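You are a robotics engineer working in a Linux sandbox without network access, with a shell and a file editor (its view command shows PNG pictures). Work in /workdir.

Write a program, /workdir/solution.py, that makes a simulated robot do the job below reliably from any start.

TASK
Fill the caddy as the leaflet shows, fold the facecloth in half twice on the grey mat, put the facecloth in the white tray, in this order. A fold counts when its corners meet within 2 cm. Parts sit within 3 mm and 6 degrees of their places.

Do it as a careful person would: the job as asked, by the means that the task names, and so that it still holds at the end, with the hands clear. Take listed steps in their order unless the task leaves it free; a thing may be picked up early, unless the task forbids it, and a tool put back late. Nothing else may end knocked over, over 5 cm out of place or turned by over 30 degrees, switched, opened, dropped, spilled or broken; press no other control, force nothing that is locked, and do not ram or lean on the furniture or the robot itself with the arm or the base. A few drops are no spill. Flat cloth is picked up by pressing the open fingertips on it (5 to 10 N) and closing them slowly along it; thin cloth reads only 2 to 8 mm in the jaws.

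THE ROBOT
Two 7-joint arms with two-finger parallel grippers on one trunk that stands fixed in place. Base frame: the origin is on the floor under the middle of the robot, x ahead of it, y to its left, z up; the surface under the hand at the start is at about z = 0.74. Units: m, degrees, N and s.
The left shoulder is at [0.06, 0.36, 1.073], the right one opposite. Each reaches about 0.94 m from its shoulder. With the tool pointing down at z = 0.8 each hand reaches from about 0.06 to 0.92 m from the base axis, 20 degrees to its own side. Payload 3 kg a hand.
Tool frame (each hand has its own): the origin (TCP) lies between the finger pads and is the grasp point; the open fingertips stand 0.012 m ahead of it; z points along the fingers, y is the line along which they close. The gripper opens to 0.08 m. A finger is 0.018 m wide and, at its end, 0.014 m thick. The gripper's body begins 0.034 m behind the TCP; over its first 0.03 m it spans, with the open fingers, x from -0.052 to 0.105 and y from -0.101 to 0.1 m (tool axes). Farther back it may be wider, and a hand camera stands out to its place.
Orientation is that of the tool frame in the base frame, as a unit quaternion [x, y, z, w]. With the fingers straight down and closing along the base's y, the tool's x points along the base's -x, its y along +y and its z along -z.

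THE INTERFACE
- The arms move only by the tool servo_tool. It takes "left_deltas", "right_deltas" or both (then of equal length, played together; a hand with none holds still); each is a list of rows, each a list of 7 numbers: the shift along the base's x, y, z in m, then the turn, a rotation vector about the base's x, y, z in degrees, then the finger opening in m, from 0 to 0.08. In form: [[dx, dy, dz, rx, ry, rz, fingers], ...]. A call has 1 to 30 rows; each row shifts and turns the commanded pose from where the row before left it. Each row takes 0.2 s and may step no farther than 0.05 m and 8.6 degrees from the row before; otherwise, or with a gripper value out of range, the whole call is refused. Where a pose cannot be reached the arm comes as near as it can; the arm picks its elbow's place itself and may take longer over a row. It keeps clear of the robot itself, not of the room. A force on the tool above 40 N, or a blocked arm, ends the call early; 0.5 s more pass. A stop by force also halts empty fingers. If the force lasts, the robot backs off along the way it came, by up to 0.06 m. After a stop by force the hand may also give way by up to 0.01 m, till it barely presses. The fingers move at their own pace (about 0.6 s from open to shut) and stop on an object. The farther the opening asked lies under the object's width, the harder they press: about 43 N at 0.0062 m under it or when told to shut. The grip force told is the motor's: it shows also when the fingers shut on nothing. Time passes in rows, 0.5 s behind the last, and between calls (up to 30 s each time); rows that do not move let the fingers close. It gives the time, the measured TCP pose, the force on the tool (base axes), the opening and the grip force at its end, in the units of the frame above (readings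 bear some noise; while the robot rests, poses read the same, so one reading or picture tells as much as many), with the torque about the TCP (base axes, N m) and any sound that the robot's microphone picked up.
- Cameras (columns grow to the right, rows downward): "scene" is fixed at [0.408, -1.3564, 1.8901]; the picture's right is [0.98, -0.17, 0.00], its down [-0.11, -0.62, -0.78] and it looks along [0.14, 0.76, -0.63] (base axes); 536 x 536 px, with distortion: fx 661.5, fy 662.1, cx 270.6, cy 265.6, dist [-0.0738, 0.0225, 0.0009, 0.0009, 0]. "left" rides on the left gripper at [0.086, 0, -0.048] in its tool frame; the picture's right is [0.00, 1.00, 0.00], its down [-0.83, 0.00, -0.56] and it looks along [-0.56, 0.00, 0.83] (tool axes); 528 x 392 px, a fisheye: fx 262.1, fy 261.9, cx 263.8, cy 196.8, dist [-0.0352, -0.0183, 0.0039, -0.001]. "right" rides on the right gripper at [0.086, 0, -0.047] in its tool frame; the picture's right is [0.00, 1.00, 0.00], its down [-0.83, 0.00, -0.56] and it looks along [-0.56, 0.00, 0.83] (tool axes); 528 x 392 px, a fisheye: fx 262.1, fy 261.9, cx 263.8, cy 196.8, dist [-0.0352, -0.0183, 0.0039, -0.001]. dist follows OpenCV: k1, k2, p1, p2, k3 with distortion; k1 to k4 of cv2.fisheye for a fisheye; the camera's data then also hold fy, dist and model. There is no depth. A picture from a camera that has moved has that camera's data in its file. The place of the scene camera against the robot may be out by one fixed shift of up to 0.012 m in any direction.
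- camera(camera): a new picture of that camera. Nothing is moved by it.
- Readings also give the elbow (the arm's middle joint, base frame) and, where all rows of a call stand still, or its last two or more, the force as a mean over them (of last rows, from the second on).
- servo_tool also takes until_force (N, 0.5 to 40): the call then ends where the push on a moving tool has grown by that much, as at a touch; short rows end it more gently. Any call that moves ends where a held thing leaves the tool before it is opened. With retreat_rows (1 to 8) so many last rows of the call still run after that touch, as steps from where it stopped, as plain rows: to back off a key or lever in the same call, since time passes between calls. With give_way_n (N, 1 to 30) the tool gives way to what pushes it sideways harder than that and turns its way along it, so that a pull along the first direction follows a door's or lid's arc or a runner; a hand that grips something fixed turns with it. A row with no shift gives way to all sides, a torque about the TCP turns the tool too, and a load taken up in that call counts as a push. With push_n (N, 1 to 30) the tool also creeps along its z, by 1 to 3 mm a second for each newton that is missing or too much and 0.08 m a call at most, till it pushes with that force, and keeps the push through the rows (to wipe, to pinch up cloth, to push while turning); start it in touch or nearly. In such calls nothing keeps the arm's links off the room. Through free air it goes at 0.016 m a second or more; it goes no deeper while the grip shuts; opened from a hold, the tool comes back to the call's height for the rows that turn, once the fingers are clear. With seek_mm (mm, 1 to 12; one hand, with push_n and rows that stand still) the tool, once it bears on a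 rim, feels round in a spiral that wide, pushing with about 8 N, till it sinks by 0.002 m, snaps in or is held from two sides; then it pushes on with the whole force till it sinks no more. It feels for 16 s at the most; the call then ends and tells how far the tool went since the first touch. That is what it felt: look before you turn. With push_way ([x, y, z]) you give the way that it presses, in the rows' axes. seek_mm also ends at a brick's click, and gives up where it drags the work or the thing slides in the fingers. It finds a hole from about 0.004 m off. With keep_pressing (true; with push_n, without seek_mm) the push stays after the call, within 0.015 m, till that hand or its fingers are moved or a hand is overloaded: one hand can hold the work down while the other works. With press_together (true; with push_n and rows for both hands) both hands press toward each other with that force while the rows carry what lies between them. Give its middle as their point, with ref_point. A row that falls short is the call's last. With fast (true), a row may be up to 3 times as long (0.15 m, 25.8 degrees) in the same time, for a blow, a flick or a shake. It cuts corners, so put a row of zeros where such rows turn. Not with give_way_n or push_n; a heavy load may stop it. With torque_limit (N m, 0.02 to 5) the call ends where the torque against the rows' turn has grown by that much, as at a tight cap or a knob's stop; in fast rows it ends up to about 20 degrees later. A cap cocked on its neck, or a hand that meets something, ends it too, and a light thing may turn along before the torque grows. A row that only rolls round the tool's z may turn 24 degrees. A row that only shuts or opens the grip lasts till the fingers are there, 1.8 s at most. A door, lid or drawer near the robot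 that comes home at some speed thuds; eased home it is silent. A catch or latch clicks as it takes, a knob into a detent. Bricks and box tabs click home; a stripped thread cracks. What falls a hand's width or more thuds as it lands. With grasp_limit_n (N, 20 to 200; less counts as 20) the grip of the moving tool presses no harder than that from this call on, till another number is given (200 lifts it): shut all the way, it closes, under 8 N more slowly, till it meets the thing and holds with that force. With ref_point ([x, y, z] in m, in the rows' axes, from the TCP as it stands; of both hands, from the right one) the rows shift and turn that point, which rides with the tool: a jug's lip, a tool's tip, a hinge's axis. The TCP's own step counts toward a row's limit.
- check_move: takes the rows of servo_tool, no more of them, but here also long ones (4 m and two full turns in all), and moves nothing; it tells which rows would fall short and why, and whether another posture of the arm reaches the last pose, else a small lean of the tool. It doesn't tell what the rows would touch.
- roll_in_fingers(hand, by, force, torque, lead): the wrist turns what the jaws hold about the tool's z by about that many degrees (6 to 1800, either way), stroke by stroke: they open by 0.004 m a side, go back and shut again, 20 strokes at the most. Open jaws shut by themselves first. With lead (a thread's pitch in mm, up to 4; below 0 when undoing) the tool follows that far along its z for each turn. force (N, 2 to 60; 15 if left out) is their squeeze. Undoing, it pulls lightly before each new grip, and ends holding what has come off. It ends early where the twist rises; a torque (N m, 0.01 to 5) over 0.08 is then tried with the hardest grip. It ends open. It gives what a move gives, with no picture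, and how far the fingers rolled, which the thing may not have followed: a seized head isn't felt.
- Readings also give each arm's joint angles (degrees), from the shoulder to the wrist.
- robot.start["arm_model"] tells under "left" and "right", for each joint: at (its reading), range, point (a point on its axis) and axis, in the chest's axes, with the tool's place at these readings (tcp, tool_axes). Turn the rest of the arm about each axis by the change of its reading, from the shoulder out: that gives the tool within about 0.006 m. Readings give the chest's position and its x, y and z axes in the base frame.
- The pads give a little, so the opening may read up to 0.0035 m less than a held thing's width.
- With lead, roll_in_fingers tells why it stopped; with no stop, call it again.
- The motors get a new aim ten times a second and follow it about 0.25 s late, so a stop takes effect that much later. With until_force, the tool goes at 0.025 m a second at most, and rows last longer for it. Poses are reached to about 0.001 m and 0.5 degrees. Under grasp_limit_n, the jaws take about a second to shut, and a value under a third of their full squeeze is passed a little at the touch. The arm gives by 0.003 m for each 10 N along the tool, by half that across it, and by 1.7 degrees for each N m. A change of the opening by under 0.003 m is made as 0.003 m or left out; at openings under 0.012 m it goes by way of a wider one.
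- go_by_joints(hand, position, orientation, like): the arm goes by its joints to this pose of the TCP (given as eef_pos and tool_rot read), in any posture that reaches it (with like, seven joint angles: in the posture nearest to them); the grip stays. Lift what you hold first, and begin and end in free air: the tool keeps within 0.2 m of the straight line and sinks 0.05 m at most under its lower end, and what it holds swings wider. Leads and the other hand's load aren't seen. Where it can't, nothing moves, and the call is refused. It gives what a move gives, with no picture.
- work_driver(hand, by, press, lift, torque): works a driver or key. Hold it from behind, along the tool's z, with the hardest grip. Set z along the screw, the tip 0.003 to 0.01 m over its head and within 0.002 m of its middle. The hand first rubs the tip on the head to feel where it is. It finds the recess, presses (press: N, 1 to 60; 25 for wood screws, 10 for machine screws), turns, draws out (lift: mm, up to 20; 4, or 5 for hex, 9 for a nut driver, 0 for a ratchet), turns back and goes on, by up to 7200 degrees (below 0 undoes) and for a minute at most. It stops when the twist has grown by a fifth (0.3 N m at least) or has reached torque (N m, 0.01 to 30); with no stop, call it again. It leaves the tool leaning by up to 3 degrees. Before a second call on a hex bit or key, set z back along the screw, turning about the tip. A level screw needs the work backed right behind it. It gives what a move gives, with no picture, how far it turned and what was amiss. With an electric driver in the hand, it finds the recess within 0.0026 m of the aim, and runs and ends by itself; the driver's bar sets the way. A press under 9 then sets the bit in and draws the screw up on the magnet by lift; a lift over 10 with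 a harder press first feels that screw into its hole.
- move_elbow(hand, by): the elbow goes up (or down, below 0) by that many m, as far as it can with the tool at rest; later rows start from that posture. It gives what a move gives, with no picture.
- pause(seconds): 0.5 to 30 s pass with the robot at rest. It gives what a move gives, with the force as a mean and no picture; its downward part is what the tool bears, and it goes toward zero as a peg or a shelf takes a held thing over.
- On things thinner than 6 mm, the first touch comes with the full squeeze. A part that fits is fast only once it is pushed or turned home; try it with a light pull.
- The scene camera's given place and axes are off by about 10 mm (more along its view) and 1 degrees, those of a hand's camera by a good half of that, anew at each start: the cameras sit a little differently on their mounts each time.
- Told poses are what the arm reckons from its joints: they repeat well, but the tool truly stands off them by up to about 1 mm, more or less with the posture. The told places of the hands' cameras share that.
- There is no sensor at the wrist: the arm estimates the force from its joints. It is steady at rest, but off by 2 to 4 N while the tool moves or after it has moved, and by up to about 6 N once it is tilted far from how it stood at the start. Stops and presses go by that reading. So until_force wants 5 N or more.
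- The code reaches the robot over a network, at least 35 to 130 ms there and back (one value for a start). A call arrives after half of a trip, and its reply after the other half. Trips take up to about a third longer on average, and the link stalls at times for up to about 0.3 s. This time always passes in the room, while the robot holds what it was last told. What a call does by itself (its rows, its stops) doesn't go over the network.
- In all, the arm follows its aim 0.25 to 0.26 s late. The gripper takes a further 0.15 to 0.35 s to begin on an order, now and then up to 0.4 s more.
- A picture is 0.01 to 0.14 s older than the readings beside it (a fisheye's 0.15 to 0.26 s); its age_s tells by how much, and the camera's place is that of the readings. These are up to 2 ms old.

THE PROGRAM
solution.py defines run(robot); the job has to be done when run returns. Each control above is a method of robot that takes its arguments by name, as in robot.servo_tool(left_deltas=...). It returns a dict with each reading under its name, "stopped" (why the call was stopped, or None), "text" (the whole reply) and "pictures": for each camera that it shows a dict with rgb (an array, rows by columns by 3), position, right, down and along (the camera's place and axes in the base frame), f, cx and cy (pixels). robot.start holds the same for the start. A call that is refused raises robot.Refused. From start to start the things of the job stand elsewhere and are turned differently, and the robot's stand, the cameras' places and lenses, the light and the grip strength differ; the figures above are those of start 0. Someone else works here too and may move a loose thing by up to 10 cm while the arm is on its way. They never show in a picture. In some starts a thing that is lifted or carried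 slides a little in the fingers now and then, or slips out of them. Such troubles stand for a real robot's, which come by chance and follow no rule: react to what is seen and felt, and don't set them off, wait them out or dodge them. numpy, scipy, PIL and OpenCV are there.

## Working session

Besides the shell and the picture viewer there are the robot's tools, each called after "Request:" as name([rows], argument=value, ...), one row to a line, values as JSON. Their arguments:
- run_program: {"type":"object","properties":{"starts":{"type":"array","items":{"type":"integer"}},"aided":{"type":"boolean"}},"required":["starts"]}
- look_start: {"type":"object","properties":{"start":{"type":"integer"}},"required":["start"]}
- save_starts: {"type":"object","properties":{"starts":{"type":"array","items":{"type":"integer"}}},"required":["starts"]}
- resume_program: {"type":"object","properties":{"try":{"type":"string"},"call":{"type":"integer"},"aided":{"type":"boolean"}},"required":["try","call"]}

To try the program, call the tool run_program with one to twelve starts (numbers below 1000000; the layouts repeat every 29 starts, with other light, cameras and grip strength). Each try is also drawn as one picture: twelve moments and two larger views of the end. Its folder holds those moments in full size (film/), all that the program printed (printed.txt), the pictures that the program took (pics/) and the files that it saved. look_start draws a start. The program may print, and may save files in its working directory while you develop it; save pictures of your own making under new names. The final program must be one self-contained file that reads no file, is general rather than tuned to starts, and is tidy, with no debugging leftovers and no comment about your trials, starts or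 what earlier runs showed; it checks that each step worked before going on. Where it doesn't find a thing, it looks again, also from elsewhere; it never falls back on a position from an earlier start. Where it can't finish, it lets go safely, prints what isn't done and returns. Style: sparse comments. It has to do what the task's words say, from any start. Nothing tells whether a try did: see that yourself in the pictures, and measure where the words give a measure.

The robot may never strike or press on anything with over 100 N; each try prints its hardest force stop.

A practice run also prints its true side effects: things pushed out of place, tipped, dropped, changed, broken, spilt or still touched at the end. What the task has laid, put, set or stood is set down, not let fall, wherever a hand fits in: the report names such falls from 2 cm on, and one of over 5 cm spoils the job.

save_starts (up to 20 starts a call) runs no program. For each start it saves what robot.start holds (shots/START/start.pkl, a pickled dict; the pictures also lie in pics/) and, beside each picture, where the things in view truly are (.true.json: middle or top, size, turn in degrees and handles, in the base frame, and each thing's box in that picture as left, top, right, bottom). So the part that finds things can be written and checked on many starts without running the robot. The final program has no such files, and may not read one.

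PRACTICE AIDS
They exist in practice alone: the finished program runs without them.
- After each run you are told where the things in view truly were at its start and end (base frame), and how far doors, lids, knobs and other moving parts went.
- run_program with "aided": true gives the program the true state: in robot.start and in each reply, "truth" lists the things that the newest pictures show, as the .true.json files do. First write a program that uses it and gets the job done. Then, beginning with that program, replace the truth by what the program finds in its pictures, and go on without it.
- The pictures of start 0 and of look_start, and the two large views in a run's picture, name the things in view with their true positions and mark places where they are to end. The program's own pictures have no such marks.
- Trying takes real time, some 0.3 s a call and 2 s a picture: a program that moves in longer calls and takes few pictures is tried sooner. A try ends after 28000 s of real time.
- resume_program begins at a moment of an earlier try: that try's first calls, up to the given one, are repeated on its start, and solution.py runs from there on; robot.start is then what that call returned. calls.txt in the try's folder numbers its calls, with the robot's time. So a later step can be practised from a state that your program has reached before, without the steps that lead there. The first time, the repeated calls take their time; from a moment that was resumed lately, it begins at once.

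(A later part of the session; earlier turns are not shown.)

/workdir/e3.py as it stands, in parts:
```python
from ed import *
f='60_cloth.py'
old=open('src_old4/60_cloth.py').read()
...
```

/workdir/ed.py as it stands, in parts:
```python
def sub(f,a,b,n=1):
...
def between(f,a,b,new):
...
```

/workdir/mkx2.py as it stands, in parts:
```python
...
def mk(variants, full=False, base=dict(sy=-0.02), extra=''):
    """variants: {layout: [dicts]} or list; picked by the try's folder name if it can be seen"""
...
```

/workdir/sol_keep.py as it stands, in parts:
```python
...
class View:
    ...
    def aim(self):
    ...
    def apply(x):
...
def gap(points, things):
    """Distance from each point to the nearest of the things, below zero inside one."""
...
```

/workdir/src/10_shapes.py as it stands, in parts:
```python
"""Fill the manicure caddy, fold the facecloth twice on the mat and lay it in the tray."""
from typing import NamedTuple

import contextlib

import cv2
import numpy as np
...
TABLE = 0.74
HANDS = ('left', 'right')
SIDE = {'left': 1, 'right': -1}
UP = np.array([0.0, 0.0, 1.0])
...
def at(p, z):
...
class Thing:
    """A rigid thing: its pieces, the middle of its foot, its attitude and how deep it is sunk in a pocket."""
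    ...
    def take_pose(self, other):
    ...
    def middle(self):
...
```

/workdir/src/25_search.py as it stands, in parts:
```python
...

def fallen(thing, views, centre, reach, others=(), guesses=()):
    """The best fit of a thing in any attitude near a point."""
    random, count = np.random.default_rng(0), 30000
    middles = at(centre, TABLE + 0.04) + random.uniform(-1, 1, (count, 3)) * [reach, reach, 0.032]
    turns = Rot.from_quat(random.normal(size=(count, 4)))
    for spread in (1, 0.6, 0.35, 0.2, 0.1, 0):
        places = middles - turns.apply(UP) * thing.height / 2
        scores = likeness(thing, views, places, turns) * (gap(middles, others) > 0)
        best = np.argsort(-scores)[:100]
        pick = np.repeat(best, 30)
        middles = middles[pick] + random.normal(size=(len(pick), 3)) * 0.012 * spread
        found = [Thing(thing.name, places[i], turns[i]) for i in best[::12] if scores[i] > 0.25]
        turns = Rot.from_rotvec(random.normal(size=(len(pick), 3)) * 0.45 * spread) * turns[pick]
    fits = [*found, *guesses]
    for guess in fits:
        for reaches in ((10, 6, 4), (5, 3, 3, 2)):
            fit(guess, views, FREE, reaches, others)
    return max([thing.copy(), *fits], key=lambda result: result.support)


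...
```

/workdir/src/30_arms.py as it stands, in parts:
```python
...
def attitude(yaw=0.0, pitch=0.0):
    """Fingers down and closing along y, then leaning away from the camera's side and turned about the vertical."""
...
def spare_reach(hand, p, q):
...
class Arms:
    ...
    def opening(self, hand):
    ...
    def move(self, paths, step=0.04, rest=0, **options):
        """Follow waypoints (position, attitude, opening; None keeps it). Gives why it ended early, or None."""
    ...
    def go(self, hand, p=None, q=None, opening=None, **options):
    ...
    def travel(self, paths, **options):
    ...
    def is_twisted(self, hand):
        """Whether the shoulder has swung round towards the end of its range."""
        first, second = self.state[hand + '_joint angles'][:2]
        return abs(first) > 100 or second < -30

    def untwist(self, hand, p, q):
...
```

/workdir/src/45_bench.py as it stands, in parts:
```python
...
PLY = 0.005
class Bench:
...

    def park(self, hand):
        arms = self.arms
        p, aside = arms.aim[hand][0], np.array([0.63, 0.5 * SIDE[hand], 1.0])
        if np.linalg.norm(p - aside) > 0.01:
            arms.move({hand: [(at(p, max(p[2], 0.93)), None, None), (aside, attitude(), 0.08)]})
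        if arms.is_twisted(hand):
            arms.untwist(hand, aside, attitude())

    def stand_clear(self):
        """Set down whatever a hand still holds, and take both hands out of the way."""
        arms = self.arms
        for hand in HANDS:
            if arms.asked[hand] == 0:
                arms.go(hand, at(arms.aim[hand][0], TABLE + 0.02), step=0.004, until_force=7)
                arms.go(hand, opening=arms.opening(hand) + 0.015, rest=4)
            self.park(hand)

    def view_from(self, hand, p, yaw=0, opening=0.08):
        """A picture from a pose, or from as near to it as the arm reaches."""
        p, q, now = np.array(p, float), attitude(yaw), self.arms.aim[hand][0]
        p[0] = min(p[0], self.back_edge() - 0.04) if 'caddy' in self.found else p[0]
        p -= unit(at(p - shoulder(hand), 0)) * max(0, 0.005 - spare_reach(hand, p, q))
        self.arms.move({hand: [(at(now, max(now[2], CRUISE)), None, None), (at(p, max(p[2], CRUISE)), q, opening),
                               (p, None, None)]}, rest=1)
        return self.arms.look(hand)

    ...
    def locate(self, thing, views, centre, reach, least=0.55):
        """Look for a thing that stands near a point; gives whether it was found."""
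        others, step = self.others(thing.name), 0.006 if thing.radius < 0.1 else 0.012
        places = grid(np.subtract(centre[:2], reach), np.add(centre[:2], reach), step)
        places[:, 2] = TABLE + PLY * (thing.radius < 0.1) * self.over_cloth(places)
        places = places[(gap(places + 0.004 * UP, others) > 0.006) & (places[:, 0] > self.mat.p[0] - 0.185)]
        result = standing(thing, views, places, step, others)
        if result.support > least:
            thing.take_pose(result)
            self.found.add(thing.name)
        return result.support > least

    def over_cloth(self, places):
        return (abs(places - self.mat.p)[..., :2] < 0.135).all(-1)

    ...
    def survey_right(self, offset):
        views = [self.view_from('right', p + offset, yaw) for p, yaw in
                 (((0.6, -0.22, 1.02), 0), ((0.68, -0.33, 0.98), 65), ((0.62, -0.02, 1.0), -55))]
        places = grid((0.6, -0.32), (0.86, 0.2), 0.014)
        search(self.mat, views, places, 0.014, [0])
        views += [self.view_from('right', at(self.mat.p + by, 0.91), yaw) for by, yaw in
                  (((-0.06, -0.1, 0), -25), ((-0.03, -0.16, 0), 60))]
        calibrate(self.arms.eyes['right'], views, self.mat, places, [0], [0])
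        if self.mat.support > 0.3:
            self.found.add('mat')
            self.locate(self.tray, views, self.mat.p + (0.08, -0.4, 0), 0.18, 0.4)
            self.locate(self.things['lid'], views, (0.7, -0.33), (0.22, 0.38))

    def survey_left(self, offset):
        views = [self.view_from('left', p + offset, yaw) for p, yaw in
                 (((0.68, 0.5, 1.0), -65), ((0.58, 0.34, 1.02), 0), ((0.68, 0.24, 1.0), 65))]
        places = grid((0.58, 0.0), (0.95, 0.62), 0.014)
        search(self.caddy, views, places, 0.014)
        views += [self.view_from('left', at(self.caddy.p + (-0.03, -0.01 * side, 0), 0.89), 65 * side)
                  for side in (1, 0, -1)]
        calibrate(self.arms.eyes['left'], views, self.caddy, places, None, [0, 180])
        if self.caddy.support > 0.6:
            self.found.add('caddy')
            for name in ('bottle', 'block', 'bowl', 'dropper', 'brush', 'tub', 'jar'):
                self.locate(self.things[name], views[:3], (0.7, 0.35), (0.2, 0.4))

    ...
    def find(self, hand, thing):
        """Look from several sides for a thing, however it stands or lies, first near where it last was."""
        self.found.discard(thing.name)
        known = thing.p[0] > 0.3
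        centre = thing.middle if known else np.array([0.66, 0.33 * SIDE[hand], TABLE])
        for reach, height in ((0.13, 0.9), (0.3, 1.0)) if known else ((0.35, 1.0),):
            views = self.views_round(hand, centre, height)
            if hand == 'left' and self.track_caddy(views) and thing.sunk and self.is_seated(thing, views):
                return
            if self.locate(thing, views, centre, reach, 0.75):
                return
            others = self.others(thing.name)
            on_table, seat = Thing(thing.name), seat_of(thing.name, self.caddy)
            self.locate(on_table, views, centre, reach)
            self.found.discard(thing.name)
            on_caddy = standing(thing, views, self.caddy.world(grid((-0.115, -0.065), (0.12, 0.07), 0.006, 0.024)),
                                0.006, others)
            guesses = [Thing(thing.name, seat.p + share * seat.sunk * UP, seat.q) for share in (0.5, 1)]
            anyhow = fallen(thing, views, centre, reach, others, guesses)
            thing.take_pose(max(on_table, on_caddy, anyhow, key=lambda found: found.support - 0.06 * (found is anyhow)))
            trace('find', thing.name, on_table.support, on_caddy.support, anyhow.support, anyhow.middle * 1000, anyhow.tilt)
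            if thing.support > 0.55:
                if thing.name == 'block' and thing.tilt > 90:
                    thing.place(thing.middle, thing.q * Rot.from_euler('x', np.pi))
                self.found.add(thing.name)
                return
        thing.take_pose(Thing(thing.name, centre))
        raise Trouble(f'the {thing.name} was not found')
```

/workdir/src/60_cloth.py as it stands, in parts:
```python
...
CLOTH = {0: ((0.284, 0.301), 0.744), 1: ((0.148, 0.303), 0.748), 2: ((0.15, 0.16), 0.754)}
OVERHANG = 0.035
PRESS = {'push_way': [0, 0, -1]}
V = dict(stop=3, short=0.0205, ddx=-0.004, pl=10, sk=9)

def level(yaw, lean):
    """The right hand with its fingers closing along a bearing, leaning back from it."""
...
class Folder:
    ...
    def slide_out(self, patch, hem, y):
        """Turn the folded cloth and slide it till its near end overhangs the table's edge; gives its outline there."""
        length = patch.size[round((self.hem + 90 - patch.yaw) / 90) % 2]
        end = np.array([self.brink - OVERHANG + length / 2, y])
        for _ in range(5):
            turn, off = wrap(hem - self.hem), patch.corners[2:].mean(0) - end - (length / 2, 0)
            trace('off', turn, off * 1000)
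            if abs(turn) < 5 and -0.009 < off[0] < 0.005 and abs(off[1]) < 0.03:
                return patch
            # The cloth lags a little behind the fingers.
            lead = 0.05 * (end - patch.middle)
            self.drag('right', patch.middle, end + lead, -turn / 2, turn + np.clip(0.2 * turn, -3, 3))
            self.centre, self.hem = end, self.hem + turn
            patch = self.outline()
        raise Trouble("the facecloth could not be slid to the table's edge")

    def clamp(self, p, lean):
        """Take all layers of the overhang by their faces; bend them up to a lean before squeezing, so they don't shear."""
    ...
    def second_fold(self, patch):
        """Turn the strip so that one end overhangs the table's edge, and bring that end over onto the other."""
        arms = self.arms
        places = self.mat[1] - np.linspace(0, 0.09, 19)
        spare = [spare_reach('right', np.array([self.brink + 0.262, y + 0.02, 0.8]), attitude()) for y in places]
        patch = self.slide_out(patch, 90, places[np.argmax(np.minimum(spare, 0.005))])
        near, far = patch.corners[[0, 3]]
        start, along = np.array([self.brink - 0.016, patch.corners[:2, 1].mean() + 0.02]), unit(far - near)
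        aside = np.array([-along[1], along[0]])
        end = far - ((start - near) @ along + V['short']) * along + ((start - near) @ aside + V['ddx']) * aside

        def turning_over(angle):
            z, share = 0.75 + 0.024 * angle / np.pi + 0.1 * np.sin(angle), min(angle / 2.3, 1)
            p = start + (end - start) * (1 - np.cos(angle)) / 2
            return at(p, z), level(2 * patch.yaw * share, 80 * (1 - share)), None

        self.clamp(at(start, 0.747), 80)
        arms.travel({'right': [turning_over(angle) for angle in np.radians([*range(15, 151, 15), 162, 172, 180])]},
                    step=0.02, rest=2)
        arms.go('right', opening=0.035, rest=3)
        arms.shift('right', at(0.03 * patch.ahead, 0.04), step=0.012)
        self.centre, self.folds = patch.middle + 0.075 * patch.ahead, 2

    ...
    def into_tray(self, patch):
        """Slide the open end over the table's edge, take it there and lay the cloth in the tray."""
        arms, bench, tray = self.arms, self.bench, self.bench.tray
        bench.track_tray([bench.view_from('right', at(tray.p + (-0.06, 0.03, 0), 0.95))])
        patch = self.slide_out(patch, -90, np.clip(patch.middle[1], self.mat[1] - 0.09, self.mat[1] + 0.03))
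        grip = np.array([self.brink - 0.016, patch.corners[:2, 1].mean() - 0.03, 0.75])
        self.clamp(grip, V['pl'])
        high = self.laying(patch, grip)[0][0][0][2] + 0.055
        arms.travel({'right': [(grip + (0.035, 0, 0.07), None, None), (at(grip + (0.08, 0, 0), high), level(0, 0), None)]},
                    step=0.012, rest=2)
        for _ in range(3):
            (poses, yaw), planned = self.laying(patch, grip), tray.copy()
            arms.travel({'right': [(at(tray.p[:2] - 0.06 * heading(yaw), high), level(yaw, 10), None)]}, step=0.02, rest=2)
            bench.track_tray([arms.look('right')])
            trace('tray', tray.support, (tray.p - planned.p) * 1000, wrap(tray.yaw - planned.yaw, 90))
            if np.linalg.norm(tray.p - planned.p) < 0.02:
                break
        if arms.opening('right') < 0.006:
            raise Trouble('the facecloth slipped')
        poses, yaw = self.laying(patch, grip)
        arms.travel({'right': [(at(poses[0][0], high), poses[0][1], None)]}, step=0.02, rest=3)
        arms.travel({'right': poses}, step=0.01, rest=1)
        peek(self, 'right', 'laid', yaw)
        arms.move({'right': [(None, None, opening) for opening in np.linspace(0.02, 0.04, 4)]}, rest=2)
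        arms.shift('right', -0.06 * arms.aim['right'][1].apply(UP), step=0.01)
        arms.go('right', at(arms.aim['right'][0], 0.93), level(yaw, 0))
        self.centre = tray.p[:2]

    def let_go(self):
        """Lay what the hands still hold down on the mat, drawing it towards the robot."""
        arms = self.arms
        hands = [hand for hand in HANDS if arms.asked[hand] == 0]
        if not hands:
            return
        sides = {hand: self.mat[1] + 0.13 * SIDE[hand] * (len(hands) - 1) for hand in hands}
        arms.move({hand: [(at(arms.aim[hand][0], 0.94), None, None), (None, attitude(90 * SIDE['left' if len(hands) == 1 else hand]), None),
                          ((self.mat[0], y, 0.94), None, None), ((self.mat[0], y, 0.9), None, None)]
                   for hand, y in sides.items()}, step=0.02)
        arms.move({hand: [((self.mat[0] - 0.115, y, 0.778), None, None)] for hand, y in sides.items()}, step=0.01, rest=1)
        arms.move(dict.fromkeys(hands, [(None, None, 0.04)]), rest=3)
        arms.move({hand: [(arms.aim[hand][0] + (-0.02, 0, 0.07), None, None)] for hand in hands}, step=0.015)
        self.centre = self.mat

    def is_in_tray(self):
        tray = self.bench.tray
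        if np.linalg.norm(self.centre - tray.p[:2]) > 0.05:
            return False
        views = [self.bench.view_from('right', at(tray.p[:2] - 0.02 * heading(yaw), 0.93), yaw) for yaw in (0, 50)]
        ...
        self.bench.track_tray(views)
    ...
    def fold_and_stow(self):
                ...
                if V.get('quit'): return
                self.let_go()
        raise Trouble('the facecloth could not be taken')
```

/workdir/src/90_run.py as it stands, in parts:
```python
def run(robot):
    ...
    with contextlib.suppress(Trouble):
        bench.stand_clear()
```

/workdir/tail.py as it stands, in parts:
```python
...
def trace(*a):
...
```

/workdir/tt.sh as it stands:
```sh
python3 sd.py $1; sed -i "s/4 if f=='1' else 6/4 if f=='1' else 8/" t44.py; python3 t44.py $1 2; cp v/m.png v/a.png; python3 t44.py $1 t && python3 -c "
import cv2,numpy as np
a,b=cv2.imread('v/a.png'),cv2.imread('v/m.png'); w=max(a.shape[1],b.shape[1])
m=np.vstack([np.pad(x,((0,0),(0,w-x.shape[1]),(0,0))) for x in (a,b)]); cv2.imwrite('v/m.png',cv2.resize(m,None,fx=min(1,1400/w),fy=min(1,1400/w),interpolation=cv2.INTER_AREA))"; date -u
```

```bash
cd /workdir && cat > e5.py <<'EOF'
from ed import *
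f='60_cloth.py'
sub(f,"short=0.0205, ddx=-0.004","short=0.025, ddx=-0.006")
sub(f,"OVERHANG = 0.035\n","")
sub(f,"end = np.array([self.brink - OVERHANG + length / 2, y])","end = np.array([self.brink - 0.03 - PLY * self.folds + length / 2, y])")
sub(f,"-0.009 < off[0] < 0.005","abs(off[0]) < 0.007")
sub(f,"lead = 0.05 * (end - patch.middle)","lead = 0.035 * (end - patch.middle) - (0.003, 0)")
sub(f,"""        places = self.mat[1] - np.linspace(0, 0.09, 19)
        spare = [spare_reach('right', np.array([self.brink + 0.262, y + 0.02, 0.8]), attitude()) for y in places]
        patch = self.slide_out(patch, 90, places[np.argmax(np.minimum(spare, 0.005))])
""","""        places = np.linspace(self.mat[1], self.mat[1] - 0.095, 20).clip(-0.12)
        spare = [spare_reach('right', np.array([self.brink + 0.262, y + 0.02, 0.8]), attitude()) for y in places]
        patch = self.slide_out(patch, 90, places[np.argmax(np.minimum(spare, 0.01))])
""")
between(f,"        def turning_over(angle):","        self.centre, self.folds = patch.middle + 0.075",'''        def within_reach(p, lean):
            leans = (more for more in np.arange(lean, 25) if spare_reach('right', p, level(0, more)) > 0.006)
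            return p, level(patch.yaw * (80 - lean) / 40, next(leans, max(lean, 25))), None

        def turning_over(angle):
            p = start + (end - start) * (1 - np.cos(angle)) / 2
            return within_reach(at(p, 0.75 + 0.024 * angle / np.pi + 0.1 * np.sin(angle)), 80 * max(1 - angle / 2.3, 0))

        self.clamp(at(start, 0.747), 80)
        arms.travel({'right': [turning_over(angle) for angle in np.radians([*range(15, 151, 15), 162, 172, 180])]},
                    step=0.02, rest=2)
        trace('lean', np.degrees(np.arccos(-arms.aim['right'][1].apply(UP)[2])))
        arms.go('right', opening=0.035, rest=3)
        arms.move({'right': [within_reach(at(end + 0.03 * along, 0.814), 0)]}, step=0.012)
''')
sub(f,"np.clip(patch.middle[1], self.mat[1] - 0.09, self.mat[1] + 0.03))","-0.04)")
sub(f,"        patch = self.slide_out(patch, -90,","        # Well to the left of the shoulder, the wrist can tilt all the way without flipping over.\n        patch = self.slide_out(patch, -90,")
between(f,"    def let_go(self):","    def is_in_tray","")
sub(f,"self.let_go()","bench.let_go()")
f='45_bench.py'
between(f,"    def park(self, hand):","    def view_from",'''    def park(self, hand):
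        arms = self.arms
        p, aside = arms.aim[hand][0], np.array([0.63, 0.5 * SIDE[hand], 1.0])
        if np.linalg.norm(p - aside) > 0.01:
            arms.move({hand: [(at(p, max(p[2], 0.93)), None, None), (aside, attitude(), 0.08)]})
        if arms.is_twisted(hand):
            arms.untwist(hand, aside, attitude())

    def let_go(self):
        """Lower whatever the hands still hold till it rests, and draw the open fingers back."""
        arms = self.arms
        hands = [hand for hand in HANDS if arms.asked[hand] == 0]
        if hands:
            arms.move({hand: [(at(arms.aim[hand][0], TABLE + 0.025), None, None)] for hand in hands},
                      step=0.004, until_force=7)
            arms.move({hand: [(None, None, arms.opening(hand) + 0.02)] for hand in hands}, rest=4)
            arms.move({hand: [(arms.aim[hand][0] - arms.aim[hand][1].apply(0.06 * UP), None, None)] for hand in hands},
                      step=0.012)

''')
sub(f,"places = places[(gap(places + 0.004 * UP, others) > 0.006) & (places[:, 0] > self.mat.p[0] - 0.185)]","places = places[(gap(places + 0.004 * UP, others) > 0.006) & self.over_table(places)]")
sub(f,"    def over_cloth(self","""    def over_table(self, places):
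        x, y, _ = (places - self.mat.p).T
        return (x > -0.185) & (x < 0.3) & (abs(y - 0.01) < 0.68)

    def over_cloth(self""")
sub(f,"centre = thing.middle if known else np.array([0.66, 0.33 * SIDE[hand], TABLE])","centre = thing.middle if known else self.mat.p + (-0.035, 0.3 * SIDE[hand], 0)")
sub(f,"if known else ((0.35, 1.0),)","if known else ((0.38, 1.0),)")
sub(f,"anyhow = fallen(thing, views, centre, reach, others, guesses)","anyhow = fallen(thing, views, centre, reach, self.over_table, others, guesses)")
sub(f,"        thing.take_pose(Thing(thing.name, centre))\n","        thing.take_pose(Thing(thing.name))\n")
sub(f,"self.locate(self.things['lid'], views, (0.7, -0.33), (0.22, 0.38))","self.locate(self.things['lid'], views, self.mat.p + (0, -0.3, 0), (0.22, 0.38))")
sub(f,"self.locate(self.things[name], views[:3], (0.7, 0.35), (0.2, 0.4))","self.locate(self.things[name], views[:3], self.mat.p + (0, 0.35, 0), (0.22, 0.36))")
f='25_search.py'
sub(f,"def fallen(thing, views, centre, reach, others=(), guesses=()):","def fallen(thing, views, centre, reach, allowed, others, guesses):")
sub(f,"* (gap(middles, others) > 0)","* (gap(middles, others) > 0) * allowed(middles)")
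f='30_arms.py'
sub(f,'''"""Whether the shoulder has swung round towards the end of its range."""
        first, second = self.state[hand + '_joint angles'][:2]
        return abs(first) > 100 or second < -30''','''"""Whether the shoulder or the wrist has swung round towards the end of its range."""
        first, second, _, _, fifth, sixth, _ = self.state[hand + '_joint angles']
        return abs(first) > 100 or second < -30 or (abs(fifth) > 120 and sixth < 0)''')
sub('90_run.py',"        bench.stand_clear()","        bench.let_go()\n        for hand in HANDS:\n            bench.park(hand)")
sub('10_shapes.py','from typing import NamedTuple\n\nimport contextlib\n','import contextlib\nfrom typing import NamedTuple\n')
EOF
python3 e5.py; grep -n "class Thing" -A16 src/10_shapes.py;  python3 -c "
from mkx2 import *
mk({},full=True,base={})"
```

```text
102:class Thing:
103-    """A rigid thing: its pieces, the middle of its foot, its attitude and how deep it is sunk in a pocket."""
104-
105-    def __init__(self, name, p=(0, 0, TABLE), q=None, sunk=0.0):
106-        self.name, self.sunk = name, sunk
107-        self.pieces = [Piece(*row) for row in SHAPES[name]]
108-        self.p = np.array(p, float)
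109-        self.q = Rot.identity() if q is None else q
110-        self.corners = np.vstack([piece.rings.reshape(-1, 3) for piece in self.pieces])
111-        self.height = self.corners[:, 2].max()
112-        self.radius = np.hypot(*self.corners[:, :2].T).max()
113-        size = SHAPES[name][0][3]
114-        self.period = 0 if np.isscalar(size) else 90 if size[0] == size[1] else 180
115-        self.support = 0.0
116-
117-    def world(self, points):
118-        return points @ self.q.as_matrix().T + self.p
```

Request:
run_program(starts=[313,304,298,339,290,291,292,296,300,302], aided=true)

```text
start 313: the program ran to its end; ended at 516 s after 250 calls; force stops 0; side effects: none; picture: runs/092_start313/film.png
truly, at the start (base frame, m): manicure caddy middle [0.792, 0.383, 0.752], turned -93.0 degrees; hand mist bottle middle [0.63, 0.521, 0.783], turned 171.0 degrees; cotton pad jar middle [0.652, 0.334, 0.765], turned -125.0 degrees; buffer block middle [0.659, 0.246, 0.782], turned -154.0 degrees; hand balm tub middle [0.665, 0.435, 0.766], turned 70.0 degrees; finger bowl middle [0.722, 0.555, 0.757], turned -92.0 degrees; cuticle oil dropper middle [0.56, 0.239, 0.775], turned 11.0 degrees; scrubbing brush middle [0.565, 0.346, 0.752], turned 65.0 degrees; wooden jar lid middle [0.611, -0.345, 0.753], turned -136.0 degrees; facecloth middle [0.733, 0.01, 0.743], its own corners [[0.574, 0.154, 0.743], [0.599, -0.146, 0.743], [0.882, -0.129, 0.743], [0.857, 0.171, 0.744]], 100% lying open; grey mat top [0.695, 0.04, 0.74], turned -90.0 degrees; tray top [0.809, -0.289, 0.744], turned -118.0 degrees; white tray middle [0.809, -0.289, 0.755], turned -118.0 degrees
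truly, at the end (base frame, m): manicure caddy middle [0.792, 0.379, 0.752], turned -94.0 degrees; hand mist bottle middle [0.83, 0.462, 0.794], turned 159.0 degrees; cotton pad jar middle [0.824, 0.399, 0.777], turned -133.0 degrees; buffer block middle [0.821, 0.338, 0.79], turned 86.0 degrees; hand balm tub middle [0.818, 0.289, 0.778], turned 66.0 degrees; finger bowl middle [0.764, 0.457, 0.772], turned -108.0 degrees; cuticle oil dropper middle [0.757, 0.392, 0.787], turned 18.0 degrees; scrubbing brush middle [0.755, 0.32, 0.77], turned 86.0 degrees; wooden jar lid middle [0.824, 0.4, 0.808], turned -86.0 degrees; facecloth middle [0.806, -0.292, 0.758], its own corners [[0.706, -0.301, 0.753], [0.708, -0.296, 0.761], [0.723, -0.302, 0.765], [0.715, -0.298, 0.747]], 27% lying open; grey mat top [0.695, 0.04, 0.74], turned -90.0 degrees; tray top [0.809, -0.289, 0.744], turned -118.0 degrees; white tray middle [0.809, -0.289, 0.755], turned -118.0 degrees

start 304: the program ran to its end; ended at 501 s after 240 calls; force stops 0; side effects: none; picture: runs/092_start304/film.png
truly, at the start (base frame, m): manicure caddy middle [0.82, 0.175, 0.752], turned -93.0 degrees; hand mist bottle middle [0.655, 0.064, 0.783], turned -158.0 degrees; cotton pad jar middle [0.716, 0.367, 0.765], turned -76.0 degrees; buffer block middle [0.652, 0.151, 0.782], turned -165.0 degrees; hand balm tub middle [0.641, 0.231, 0.766], turned -68.0 degrees; finger bowl middle [0.56, 0.382, 0.757], turned -40.0 degrees; cuticle oil dropper middle [0.583, 0.189, 0.775], turned -34.0 degrees; scrubbing brush middle [0.574, 0.106, 0.752], turned -91.0 degrees; wooden jar lid middle [0.655, -0.453, 0.753], turned -117.0 degrees; facecloth middle [0.706, -0.186, 0.743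], its own corners [[0.537, -0.055, 0.743], [0.584, -0.352, 0.743], [0.865, -0.313, 0.743], [0.818, -0.016, 0.744]], 100% lying open; grey mat top [0.695, -0.16, 0.74], turned -90.0 degrees; tray top [0.832, -0.497, 0.744], turned -96.0 degrees
truly, at the end (base frame, m): manicure caddy middle [0.818, 0.177, 0.752], turned -94.0 degrees; hand mist bottle middle [0.856, 0.259, 0.794], turned -140.0 degrees; cotton pad jar middle [0.849, 0.196, 0.777], turned -34.0 degrees; buffer block middle [0.847, 0.135, 0.79], turned 176.0 degrees; hand balm tub middle [0.845, 0.087, 0.778], turned 9.0 degrees; finger bowl middle [0.79, 0.254, 0.772], turned -86.0 degrees; cuticle oil dropper middle [0.783, 0.19, 0.787], turned -24.0 degrees; scrubbing brush middle [0.78, 0.118, 0.77], turned -94.0 degrees; wooden jar lid middle [0.849, 0.196, 0.808], turned -57.0 degrees; facecloth middle [0.827, -0.496, 0.756], its own corners [[0.734, -0.55, 0.753], [0.74, -0.539, 0.76], [0.753, -0.54, 0.765], [0.745, -0.545, 0.747]], 28% lying open; grey mat top [0.695, -0.16, 0.74], turned -90.0 degrees; tray top [0.832, -0.497, 0.744], turned -96.0 degrees; white tray middle [0.832, -0.497, 0.755], turned -96.0 degrees

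start 298: the program ran to its end; ended at 566 s after 293 calls; force stops 0; side effects: none; picture: runs/092_start298/film.png
truly, at the start (base frame, m): manicure caddy middle [0.851, 0.355, 0.752], turned -78.0 degrees; hand mist bottle middle [0.731, 0.537, 0.783], turned -128.0 degrees; cotton pad jar middle [0.716, 0.238, 0.765], turned -171.0 degrees; buffer block middle [0.628, 0.626, 0.782], turned -117.0 degrees; hand balm tub middle [0.609, 0.256, 0.766], turned 68.0 degrees; finger bowl middle [0.656, 0.474, 0.757], turned 172.0 degrees; cuticle oil dropper middle [0.727, 0.598, 0.775], turned -133.0 degrees; scrubbing brush middle [0.678, 0.39, 0.752], turned -16.0 degrees; wooden jar lid middle [0.637, -0.191, 0.753], turned -89.0 degrees; facecloth middle [0.721, 0.045, 0.743], its own corners [[0.565, 0.192, 0.743], [0.584, -0.108, 0.743], [0.867, -0.097, 0.743], [0.849, 0.203, 0.744]], 100% lying open; grey mat top [0.745, 0.04, 0.74], turned -90.0 degrees; tray top [0.823, -0.294, 0.744], turned -107.0 degrees
truly, at the end (base frame, m): manicure caddy middle [0.848, 0.353, 0.752], turned -78.0 degrees; cotton pad jar middle [0.873, 0.381, 0.777], turned -73.0 degrees; buffer block middle [0.887, 0.321, 0.79], turned -168.0 degrees; hand balm tub middle [0.897, 0.274, 0.778], turned 75.0 degrees; finger bowl middle [0.8, 0.42, 0.772], turned 136.0 degrees; cuticle oil dropper middle [0.81, 0.356, 0.787], turned -141.0 degrees; scrubbing brush middle [0.826, 0.286, 0.77], turned -78.0 degrees; wooden jar lid middle [0.872, 0.38, 0.808], turned -39.0 degrees; facecloth middle [0.818, -0.293, 0.756], its own corners [[0.719, -0.334, 0.753], [0.723, -0.327, 0.761], [0.738, -0.329, 0.766], [0.728, -0.328, 0.747]], 28% lying open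; grey mat top [0.745, 0.04, 0.74], turned -90.0 degrees; tray top [0.823, -0.294, 0.744], turned -107.0 degrees; white tray middle [0.823, -0.294, 0.755], turned -107.0 degrees

start 339: the program ran to its end; ended at 481 s after 239 calls; force stops 0; side effects: none; picture: runs/092_start339/film.png
truly, at the start (base frame, m): manicure caddy middle [0.846, 0.371, 0.752], turned 89.0 degrees; hand mist bottle middle [0.745, 0.457, 0.783], turned -81.0 degrees; cotton pad jar middle [0.789, 0.578, 0.765], turned 2.0 degrees; buffer block middle [0.651, 0.233, 0.782], turned -4.0 degrees; hand balm tub middle [0.715, 0.239, 0.766], turned -69.0 degrees; finger bowl middle [0.62, 0.525, 0.757], turned 3.0 degrees; cuticle oil dropper middle [0.676, 0.429, 0.775], turned 143.0 degrees; scrubbing brush middle [0.673, 0.369, 0.752], turned 167.0 degrees; wooden jar lid middle [0.614, -0.297, 0.753], turned -117.0 degrees; facecloth middle [0.769, 0.021, 0.743], its own corners [[0.63, 0.184, 0.743], [0.615, -0.117, 0.743], [0.898, -0.136, 0.743], [0.913, 0.164, 0.744]], 100% lying open; grey mat top [0.745, 0.04, 0.74], turned -90.0 degrees; tray top [0.787, -0.31, 0.744], turned -93.0 degrees; white tray middle [0.787, -0.31, 0.755], turned -93.0 degrees
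truly, at the end (base frame, m): manicure caddy middle [0.81, 0.37, 0.752], turned 86.0 degrees; hand mist bottle middle [0.773, 0.288, 0.794], turned -96.0 degrees; cotton pad jar middle [0.778, 0.351, 0.777], turned 27.0 degrees; buffer block middle [0.782, 0.413, 0.79], turned 87.0 degrees; hand balm tub middle [0.785, 0.461, 0.778], turned -106.0 degrees; finger bowl middle [0.84, 0.293, 0.772], turned -53.0 degrees; cuticle oil dropper middle [0.846, 0.358, 0.787], turned 131.0 degrees; scrubbing brush middle [0.849, 0.43, 0.77], turned -94.0 degrees; wooden jar lid middle [0.779, 0.351, 0.808], turned -65.0 degrees; facecloth middle [0.787, -0.312, 0.756], its own corners [[0.705, -0.374, 0.753], [0.696, -0.359, 0.761], [0.708, -0.358, 0.766], [0.712, -0.366, 0.747]], 28% lying open; grey mat top [0.745, 0.04, 0.74], turned -90.0 degrees; tray top [0.787, -0.31, 0.744], turned -93.0 degrees; white tray middle [0.787, -0.31, 0.755], turned -93.0 degrees

start 290: the program ran to its end; ended at 465 s after 230 calls; force stops 0; side effects: none; picture: runs/092_start290/film.png
truly, at the start (base frame, m): manicure caddy middle [0.792, 0.342, 0.752], turned 83.0 degrees; hand mist bottle middle [0.736, 0.498, 0.783], turned 88.0 degrees; cotton pad jar middle [0.603, 0.276, 0.765], turned -163.0 degrees; buffer block middle [0.83, 0.144, 0.782], turned -1.0 degrees; hand balm tub middle [0.605, 0.152, 0.766], turned -49.0 degrees; finger bowl middle [0.561, 0.355, 0.757], turned -81.0 degrees; cuticle oil dropper middle [0.676, 0.507, 0.775], turned 61.0 degrees; scrubbing brush middle [0.7, 0.133, 0.752], turned 173.0 degrees; wooden jar lid middle [0.529, -0.31, 0.753], turned 125.0 degrees; facecloth middle [0.693, -0.086, 0.743], its own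 corners [[0.53, 0.054, 0.743], [0.563, -0.246, 0.743], [0.845, -0.221, 0.743], [0.813, 0.078, 0.744]], 100% lying open; grey mat top [0.695, -0.06, 0.74], turned -90.0 degrees; tray top [0.736, -0.393, 0.744], turned -90.0 degrees; white tray middle [0.736, -0.393, 0.755], turned -90.0 degrees
truly, at the end (base frame, m): manicure caddy middle [0.792, 0.342, 0.752], turned 83.0 degrees; hand mist bottle middle [0.75, 0.262, 0.794], turned 72.0 degrees; cotton pad jar middle [0.76, 0.324, 0.777], turned -108.0 degrees; buffer block middle [0.765, 0.385, 0.79], turned -97.0 degrees; hand balm tub middle [0.771, 0.433, 0.778], turned -19.0 degrees; finger bowl middle [0.817, 0.263, 0.772], turned -128.0 degrees; cuticle oil dropper middle [0.827, 0.327, 0.787], turned 40.0 degrees; scrubbing brush middle [0.834, 0.4, 0.77], turned -97.0 degrees; wooden jar lid middle [0.76, 0.323, 0.808], turned 175.0 degrees; facecloth middle [0.731, -0.396, 0.756], its own corners [[0.651, -0.469, 0.753], [0.655, -0.46, 0.761], [0.669, -0.457, 0.765], [0.659, -0.463, 0.747]], 28% lying open; grey mat top [0.695, -0.06, 0.74], turned -90.0 degrees; tray top [0.736, -0.393, 0.744], turned -90.0 degrees; white tray middle [0.736, -0.393, 0.755], turned -90.0 degrees

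start 291: the program ran to its end; ended at 597 s after 302 calls; force stops 0; side effects: none; picture: runs/092_start291/film.png
truly, at the start (base frame, m): manicure caddy middle [0.786, 0.289, 0.752], turned -92.0 degrees; hand mist bottle middle [0.78, 0.509, 0.783], turned 40.0 degrees; cotton pad jar middle [0.666, 0.262, 0.765], turned -81.0 degrees; buffer block middle [0.603, 0.486, 0.782], turned 55.0 degrees; hand balm tub middle [0.664, 0.162, 0.766], turned -11.0 degrees; finger bowl middle [0.611, 0.36, 0.757], turned -122.0 degrees; cuticle oil dropper middle [0.556, 0.249, 0.775], turned -162.0 degrees; scrubbing brush middle [0.592, 0.165, 0.752], turned 128.0 degrees; wooden jar lid middle [0.55, -0.371, 0.753], turned 26.0 degrees; facecloth middle [0.721, -0.085, 0.743], its own corners [[0.601, 0.093, 0.743], [0.553, -0.205, 0.743], [0.832, -0.256, 0.743], [0.88, 0.041, 0.744]], 100% lying open; grey mat top [0.695, -0.06, 0.74], turned -90.0 degrees; tray top [0.704, -0.372, 0.744], turned -90.0 degrees; white tray middle [0.704, -0.372, 0.755], turned -90.0 degrees
truly, at the end (base frame, m): manicure caddy middle [0.786, 0.289, 0.752], turned -92.0 degrees; hand mist bottle middle [0.822, 0.373, 0.794], turned 30.0 degrees; cotton pad jar middle [0.818, 0.31, 0.777], turned -112.0 degrees; buffer block middle [0.817, 0.248, 0.79], turned -92.0 degrees; hand balm tub middle [0.815, 0.2, 0.778], turned 0.0 degrees; finger bowl middle [0.755, 0.365, 0.772], turned -163.0 degrees; cuticle oil dropper middle [0.75, 0.301, 0.787], turned -150.0 degrees; scrubbing brush middle [0.75, 0.229, 0.77], turned 88.0 degrees; wooden jar lid middle [0.817, 0.31, 0.808], turned 59.0 degrees; facecloth middle [0.703, -0.373, 0.756], its own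 corners [[0.617, -0.435, 0.753], [0.618, -0.424, 0.761], [0.629, -0.424, 0.766], [0.626, -0.428, 0.747]], 28% lying open; grey mat top [0.695, -0.06, 0.74], turned -90.0 degrees; tray top [0.704, -0.372, 0.744], turned -90.0 degrees; white tray middle [0.704, -0.372, 0.755], turned -90.0 degrees

start 292: the program ran to its end; ended at 527 s after 245 calls; force stops 0; side effects: none; picture: runs/092_start292/film.png
truly, at the start (base frame, m): manicure caddy middle [0.775, 0.412, 0.752], turned 62.0 degrees; hand mist bottle middle [0.627, 0.426, 0.783], turned 10.0 degrees; cotton pad jar middle [0.586, 0.359, 0.765], turned -5.0 degrees; buffer block middle [0.601, 0.509, 0.782], turned 55.0 degrees; hand balm tub middle [0.724, 0.191, 0.766], turned -52.0 degrees; finger bowl middle [0.562, 0.438, 0.757], turned -94.0 degrees; cuticle oil dropper middle [0.627, 0.201, 0.775], turned 122.0 degrees; scrubbing brush middle [0.555, 0.226, 0.752], turned -67.0 degrees; wooden jar lid middle [0.563, -0.333, 0.753], turned -173.0 degrees; facecloth middle [0.698, -0.026, 0.743], its own corners [[0.56, 0.138, 0.743], [0.544, -0.163, 0.743], [0.827, -0.184, 0.743], [0.843, 0.117, 0.744]], 100% lying open; grey mat top [0.695, -0.01, 0.74], turned -90.0 degrees; tray top [0.72, -0.344, 0.744], turned -88.0 degrees; white tray middle [0.72, -0.344, 0.755], turned -88.0 degrees
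truly, at the end (base frame, m): manicure caddy middle [0.768, 0.408, 0.752], turned 64.0 degrees; hand mist bottle middle [0.702, 0.346, 0.794], turned 15.0 degrees; cotton pad jar middle [0.732, 0.402, 0.777], turned 48.0 degrees; buffer block middle [0.757, 0.458, 0.79], turned 64.0 degrees; hand balm tub middle [0.777, 0.501, 0.778], turned -12.0 degrees; finger bowl middle [0.765, 0.326, 0.772], turned -164.0 degrees; cuticle oil dropper middle [0.796, 0.383, 0.787], turned 110.0 degrees; scrubbing brush middle [0.825, 0.449, 0.77], turned -116.0 degrees; wooden jar lid middle [0.732, 0.402, 0.808], turned -97.0 degrees; facecloth middle [0.715, -0.346, 0.756], its own corners [[0.631, -0.413, 0.752], [0.635, -0.4, 0.761], [0.649, -0.401, 0.765], [0.643, -0.41, 0.747]], 29% lying open; grey mat top [0.695, -0.01, 0.74], turned -90.0 degrees; tray top [0.72, -0.344, 0.744], turned -88.0 degrees; white tray middle [0.72, -0.344, 0.755], turned -88.0 degrees

start 296: the program ran to its end; ended at 468 s after 228 calls; force stops 0; side effects: none; picture: runs/092_start296/film.png
truly, at the start (base frame, m): manicure caddy middle [0.817, 0.246, 0.752], turned 96.0 degrees; hand mist bottle middle [0.557, 0.423, 0.783], turned -73.0 degrees; cotton pad jar middle [0.642, 0.456, 0.765], turned -67.0 degrees; buffer block middle [0.561, 0.195, 0.782], turned 16.0 degrees; hand balm tub middle [0.639, 0.175, 0.766], turned -47.0 degrees; finger bowl middle [0.556, 0.359, 0.757], turned -94.0 degrees; cuticle oil dropper middle [0.563, 0.243, 0.775], turned -127.0 degrees; scrubbing brush middle [0.671, 0.304, 0.752], turned -159.0 degrees; wooden jar lid middle [0.616, -0.26, 0.753], turned 85.0 degrees; facecloth middle [0.72, -0.08, 0.743], its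 own corners [[0.592, 0.092, 0.743], [0.558, -0.207, 0.743], [0.838, -0.246, 0.743], [0.873, 0.053, 0.744]], 100% lying open; grey mat top [0.695, -0.06, 0.74], turned -90.0 degrees; tray top [0.763, -0.36, 0.744], turned -92.0 degrees; white tray middle [0.763, -0.36, 0.755], turned -92.0 degrees
truly, at the end (base frame, m): manicure caddy middle [0.817, 0.246, 0.752], turned 96.0 degrees; hand mist bottle middle [0.794, 0.159, 0.794], turned -96.0 degrees; cotton pad jar middle [0.789, 0.222, 0.777], turned -29.0 degrees; buffer block middle [0.781, 0.283, 0.79], turned 6.0 degrees; hand balm tub middle [0.775, 0.331, 0.778], turned 10.0 degrees; finger bowl middle [0.859, 0.176, 0.772], turned -110.0 degrees; cuticle oil dropper middle [0.853, 0.241, 0.787], turned -105.0 degrees; wooden jar lid middle [0.79, 0.222, 0.808], turned 140.0 degrees; facecloth middle [0.76, -0.362, 0.756], its own corners [[0.675, -0.423, 0.753], [0.676, -0.415, 0.761], [0.689, -0.415, 0.766], [0.68, -0.416, 0.747]], 28% lying open; grey mat top [0.695, -0.06, 0.74], turned -90.0 degrees; tray top [0.763, -0.36, 0.744], turned -92.0 degrees; white tray middle [0.763, -0.36, 0.755], turned -92.0 degrees

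start 300: the program ran to its end; ended at 553 s after 269 calls; force stops 0; side effects: none; picture: runs/092_start300/film.png
truly, at the start (base frame, m): manicure caddy middle [0.785, 0.229, 0.752], turned -85.0 degrees; hand mist bottle middle [0.606, 0.334, 0.783], turned -144.0 degrees; cotton pad jar middle [0.549, 0.266, 0.765], turned -80.0 degrees; buffer block middle [0.609, 0.227, 0.782], turned -88.0 degrees; hand balm tub middle [0.667, 0.142, 0.766], turned 80.0 degrees; finger bowl middle [0.759, 0.414, 0.757], turned 171.0 degrees; cuticle oil dropper middle [0.65, 0.46, 0.775], turned 39.0 degrees; scrubbing brush middle [0.563, 0.15, 0.752], turned 119.0 degrees; wooden jar lid middle [0.576, -0.303, 0.753], turned 110.0 degrees; facecloth middle [0.73, -0.087, 0.743], its own corners [[0.598, 0.082, 0.743], [0.571, -0.218, 0.743], [0.852, -0.25, 0.743], [0.88, 0.05, 0.744]], 100% lying open; grey mat top [0.695, -0.06, 0.74], turned -90.0 degrees; tray top [0.761, -0.406, 0.744], turned -97.0 degrees; white tray middle [0.761, -0.406, 0.755], turned -97.0 degrees
truly, at the end (base frame, m): manicure caddy middle [0.782, 0.227, 0.752], turned -86.0 degrees; hand mist bottle middle [0.808, 0.315, 0.794], turned -142.0 degrees; cotton pad jar middle [0.811, 0.252, 0.777], turned -45.0 degrees; buffer block middle [0.817, 0.19, 0.79], turned 95.0 degrees; hand balm tub middle [0.822, 0.143, 0.778], turned 83.0 degrees; finger bowl middle [0.743, 0.299, 0.772], turned -180.0 degrees; cuticle oil dropper middle [0.745, 0.234, 0.787], turned 37.0 degrees; scrubbing brush middle [0.753, 0.163, 0.77], turned 94.0 degrees; wooden jar lid middle [0.81, 0.252, 0.808], turned 175.0 degrees; facecloth middle [0.755, -0.408, 0.756], its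 own corners [[0.666, -0.467, 0.753], [0.67, -0.457, 0.761], [0.684, -0.458, 0.766], [0.675, -0.461, 0.747]], 28% lying open; grey mat top [0.695, -0.06, 0.74], turned -90.0 degrees; tray top [0.761, -0.406, 0.744], turned -97.0 degrees; white tray middle [0.761, -0.406, 0.755], turned -97.0 degrees

start 302: the program ran to its end; ended at 473 s after 233 calls; force stops 0; side effects: none; picture: runs/092_start302/film.png
truly, at the start (base frame, m): manicure caddy middle [0.796, 0.247, 0.752], turned -95.0 degrees; hand mist bottle middle [0.686, 0.359, 0.783], turned 83.0 degrees; cotton pad jar middle [0.774, 0.467, 0.765], turned 18.0 degrees; buffer block middle [0.619, 0.138, 0.782], turned 160.0 degrees; hand balm tub middle [0.618, 0.194, 0.766], turned 102.0 degrees; finger bowl middle [0.604, 0.384, 0.757], turned -26.0 degrees; cuticle oil dropper middle [0.554, 0.315, 0.775], turned 103.0 degrees; scrubbing brush middle [0.664, 0.299, 0.752], turned -173.0 degrees; wooden jar lid middle [0.581, -0.272, 0.753], turned -175.0 degrees; facecloth middle [0.708, -0.087, 0.743], its own corners [[0.548, 0.055, 0.743], [0.576, -0.244, 0.743], [0.858, -0.224, 0.743], [0.831, 0.075, 0.744]], 100% lying open; grey mat top [0.695, -0.06, 0.74], turned -90.0 degrees; tray top [0.782, -0.425, 0.744], turned -84.0 degrees
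truly, at the end (base frame, m): manicure caddy middle [0.792, 0.246, 0.752], turned -95.0 degrees; hand mist bottle middle [0.833, 0.327, 0.794], turned 77.0 degrees; cotton pad jar middle [0.825, 0.265, 0.777], turned 48.0 degrees; buffer block middle [0.821, 0.202, 0.79], turned 85.0 degrees; hand balm tub middle [0.816, 0.155, 0.778], turned 125.0 degrees; finger bowl middle [0.766, 0.323, 0.772], turned -69.0 degrees; cuticle oil dropper middle [0.758, 0.259, 0.787], turned 106.0 degrees; scrubbing brush middle [0.753, 0.186, 0.77], turned 85.0 degrees; wooden jar lid middle [0.825, 0.265, 0.808], turned -131.0 degrees; facecloth middle [0.778, -0.427, 0.756], its own corners [[0.703, -0.499, 0.753], [0.7, -0.49, 0.761], [0.713, -0.49, 0.766], [0.708, -0.49, 0.747]], 27% lying open; grey mat top [0.695, -0.06, 0.74], turned -90.0 degrees; tray top [0.782, -0.425, 0.744], turned -84.0 degrees; white tray middle [0.782, -0.425, 0.755], turned -84.0 degrees
```

```bash
cd /workdir && sh tt.sh 92; for d in runs/092_*; do grep -h " off \| lean " $d/out.txt | cut -d' ' -f2- | tr '\n' ';' | tr -s ' '; echo; done; grep -h " IN " runs/092_*/out.txt | sed 's/.*\]\] //'; python3 sm.py 92
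```

```text
290  L-12,5 R-7,5 L4,11 R2,8 op5.5 =(-11,4)(-6,6)(1,-4)M14 t74 =(-10,7)(-5,12)(-1,6)M13 t67 op9.9
    TRAY(-4,-1) =(-6,8)(3,4)(6,-10)M22 t75
291  !!162.7 TROUBLE the lid has moved !!w the measured one [-0.3, 22.0, 8.4, 133.7, -8.0, 24.7, 7.9] !!186.0 TROUBLE the lid slipped out !!254.6 TROUBLE the lid does not go into its place !!the measured one [-6.1, 23.0, 15.9, 127.7, -12.3, 30.7, 6.0] !!344.7 TROUBLE the dropper slipped out L-12,3 R-5,4 L3,11 R1,5 op4.9 =(-11,3)(-6,11)(-4,1)M13 t73 =(-11,7)(-5,16)(-3,7)M17 t72 op9.1
    TRAY(1,1) =(-8,8)(3,8)(4,-2)M16 t73
292  !! the measured one [-5.2, 12.6, -3.5, 132.4, 1.1, 40.1, -4.3] !!308.9 TROUBLE the bowl slipped out L-10,3 R-4,4 L3,10 R0,4 op4.9 =(-10,3)(-4,7)(-2,-2)M10 t74 =(-10,6)(-3,13)(-2,4)M14 t70 op9.2
    TRAY(-2,2) =(-4,12)(9,9)(9,-5)M22 t74
296  L-13,3 R-5,2 L2,13 R1,4 op5.0 =(-13,4)(-7,7)(-4,-4)M13 t73 =(-12,5)(-7,10)(-6,2)M13 t69 op10.1
    TRAY(-1,1) =(-8,4)(0,4)(2,-9)M16 t72
298  !!104.3 TROUBLE the tub has moved !!140.4 TROUBLE the tub is not seen in its place !!294.5 TROUBLE the brush does not go into its place L-15,3 R-6,3 L2,14 R1,6 op5.2 =(-14,3)(-9,8)(-5,-4)M14 t76 =(-13,6)(-9,11)(-6,2)M14 t70 op9.8
    TRAY(-2,3) =(-9,6)(-1,5)(3,-10)M20 t72
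300  !!190.6 TROUBLE the block does not go into its place L-13,4 R-6,3 L4,12 R1,6 op5.3 =(-13,5)(-7,6)(-4,-5)M14 t72 =(-11,6)(-6,11)(-4,3)M13 t68 op9.8
    TRAY(-2,1) =(-7,8)(3,6)(4,-8)M20 t74
302  L-13,4 R-3,3 L3,13 R0,3 op5.0 =(-12,4)(-6,12)(-5,2)M14 t72 =(-11,4)(-7,13)(-7,2)M15 t71 op9.0
    TRAY(-2,0) =(-9,5)(0,8)(0,-5)M13 t74
304  !!252.2 TROUBLE the brush is not seen in its place L-13,4 R-5,2 L3,11 R0,6 op4.8 =(-11,3)(-6,8)(-3,-3)M11 t74 =(-11,6)(-5,14)(-1,3)M15 t70 op8.8
    TRAY(-3,4) =(-7,10)(5,6)(7,-7)M21 t74
313  !!241.7 TROUBLE the brush has moved L-13,3 R-6,4 L3,12 R0,6 op5.2 =(-12,3)(-6,11)(-3,0)M13 t75 =(-12,4)(-8,12)(-5,1)M14 t73 op9.6
    TRAY(2,0) =(-8,5)(-3,7)(2,-9)M17 t81
339  !!105.9 TROUBLE the tub has moved L-13,3 R-6,3 L3,14 R2,7 op4.9 =(-13,3)(-4,17)(0,8)M17 t75 =(-13,5)(-4,18)(0,11)M18 t72 op8.7
    TRAY(2,0) =(-9,6)(5,17)(7,5)M17 t75
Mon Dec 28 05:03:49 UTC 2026
off -89.096 [-60. -3.7];off -1.826 [2.8 9.6];lean 0.0;off 179.57 [160. -14.7];off 0.345 [-4.5 -0.7];
off -89.672 [-57.7 -4.8];off -1.29 [3.6 5.7];lean 0.0;off -179.4 [166.3 -18.3];off -0.435 [ 0.8 -0.9];
off -89.081 [-59.2 40.5];off -1.049 [ 0.1 11.2];lean 0.0;off -179.805 [158.8 -8.9];off -0.247 [-3.4 -2.4];
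off -88.505 [-62.2 -7.2];off -2.439 [ 5.1 11. ];lean 0.0;off 179.088 [164.3 -14.8];off -0.012 [-1.8 2.3];
off -89.144 [-59.7 89.7];off -0.554 [ 1.6 10. ];lean 8.0;off 177.837 [156.6 -7. ];off -0.312 [-1.1 -1.5];
off -89.263 [-62.4 -4.7];off -1.837 [3.2 8. ];lean 0.0;off 179.286 [161.2 -17.3];off 1.157 [-3. -1.5];
off -89.303 [-59.5 -3.1];off -1.983 [3.6 9.5];lean 0.0;off 179.761 [165.6 -14.3];off 0.307 [2.3 2.2];
off -88.57 [-60.4 -46.1];off -1.289 [1.9 5. ];lean 0.0;off -178.714 [160.1 -79.3];off -0.029 [-0.6 -2.2];
off -88.654 [-59.2 89.3];off -1.081 [ 0.2 12. ];lean 0.0;off 178.895 [162.4 -7.3];off -0.683 [-0.3 2.4];
off -89.017 [-59.7 91.4];off -0.141 [ 0.6 10.7];lean 8.0;off 176.75 [156.3 -6.9];off 1.425 [-0.9 -3.4];
[152. 140.] 0.0 IN [-3.9 -1. ] 0.536
[159.1 149. ] -6.911 IN [1.1 1.1] 0.554
[158.  150.4] -3.691 IN [-2.4  1.7] 2.612
[154.8 148.8] -7.125 IN [-0.9  0.9] -1.718
[155.9 148.5] -20.854 IN [-2.5  2.8] 73.547
[156.4 146.2] -8.881 IN [-2.1  0.8] -7.149
[156. 144.] 0.0 IN [-2.4 -0. ] 5.782
[157.6 148.6] -12.095 IN [-3.4  3.6] -5.913
[157.6 144.1] -36.469 IN [2.2 0.2] 62.313
[164.3 148.5] -7.431 IN [2.4 0.1] -2.382
start290: bott:d jar:d tub:d bloc:d lid:d brus:d drop:d bowl:d
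start291: bott:d jar:d tub:d bloc:d lid:ddd brus:d drop:ddd bowl:d
    162.7 there lid 0.224 0.209 [1.6 0.2 0. ]
    162.7 TROUBLE the lid has moved
    186.0 TROUBLE the lid slipped out
    254.6 TROUBLE the lid does not go into its place
    344.7 TROUBLE the dropper slipped out
start292: bott:d jar:d tub:ds bloc:d lid:d brus:ds drop:d bowl:d
    308.9 TROUBLE the bowl slipped out
start296: bott:d jar:d tub:d bloc:d lid:d brus:d drop:d bowl:d
start298: bott:d jar:d tub:d bloc:d lid:d brus:dsdddddddds drop:d bowl:d
    104.3 there tub 0.341 0.351 [ 0.2 -0.1 0. ]
    104.3 TROUBLE the tub has moved
    140.4 seen tub 0.651 0.597 4.146 0.46
    140.4 TROUBLE the tub is not seen in its place
    294.5 TROUBLE the brush does not go into its place
start300: bott:d jar:d tub:d bloc:dsddddsds lid:d brus:ds drop:d bowl:d
    190.6 TROUBLE the block does not go into its place
start302: bott:d jar:d tub:d bloc:d lid:d brus:ds drop:dd bowl:d
start304: bott:d jar:d tub:ds bloc:d lid:d brus:ds drop:dd bowl:d
    252.2 TROUBLE the brush is not seen in its place
start313: bott:d jar:d tub:ds bloc:ds lid:d brus:ds drop:dddd bowl:d
    241.7 there brush 0.388 0.362 [ 0.5 -0.6 0. ]
    241.7 TROUBLE the brush has moved
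start339: bott:d jar:d tub:d bloc:d lid:d brus:d drop:d bowl:d
    94.8 pull 0.033 0.046 [-40. 0. 0.]
    105.9 there tub 0.23 0.219 [0.5 0.4 0. ]
    105.9 TROUBLE the tub has moved
```

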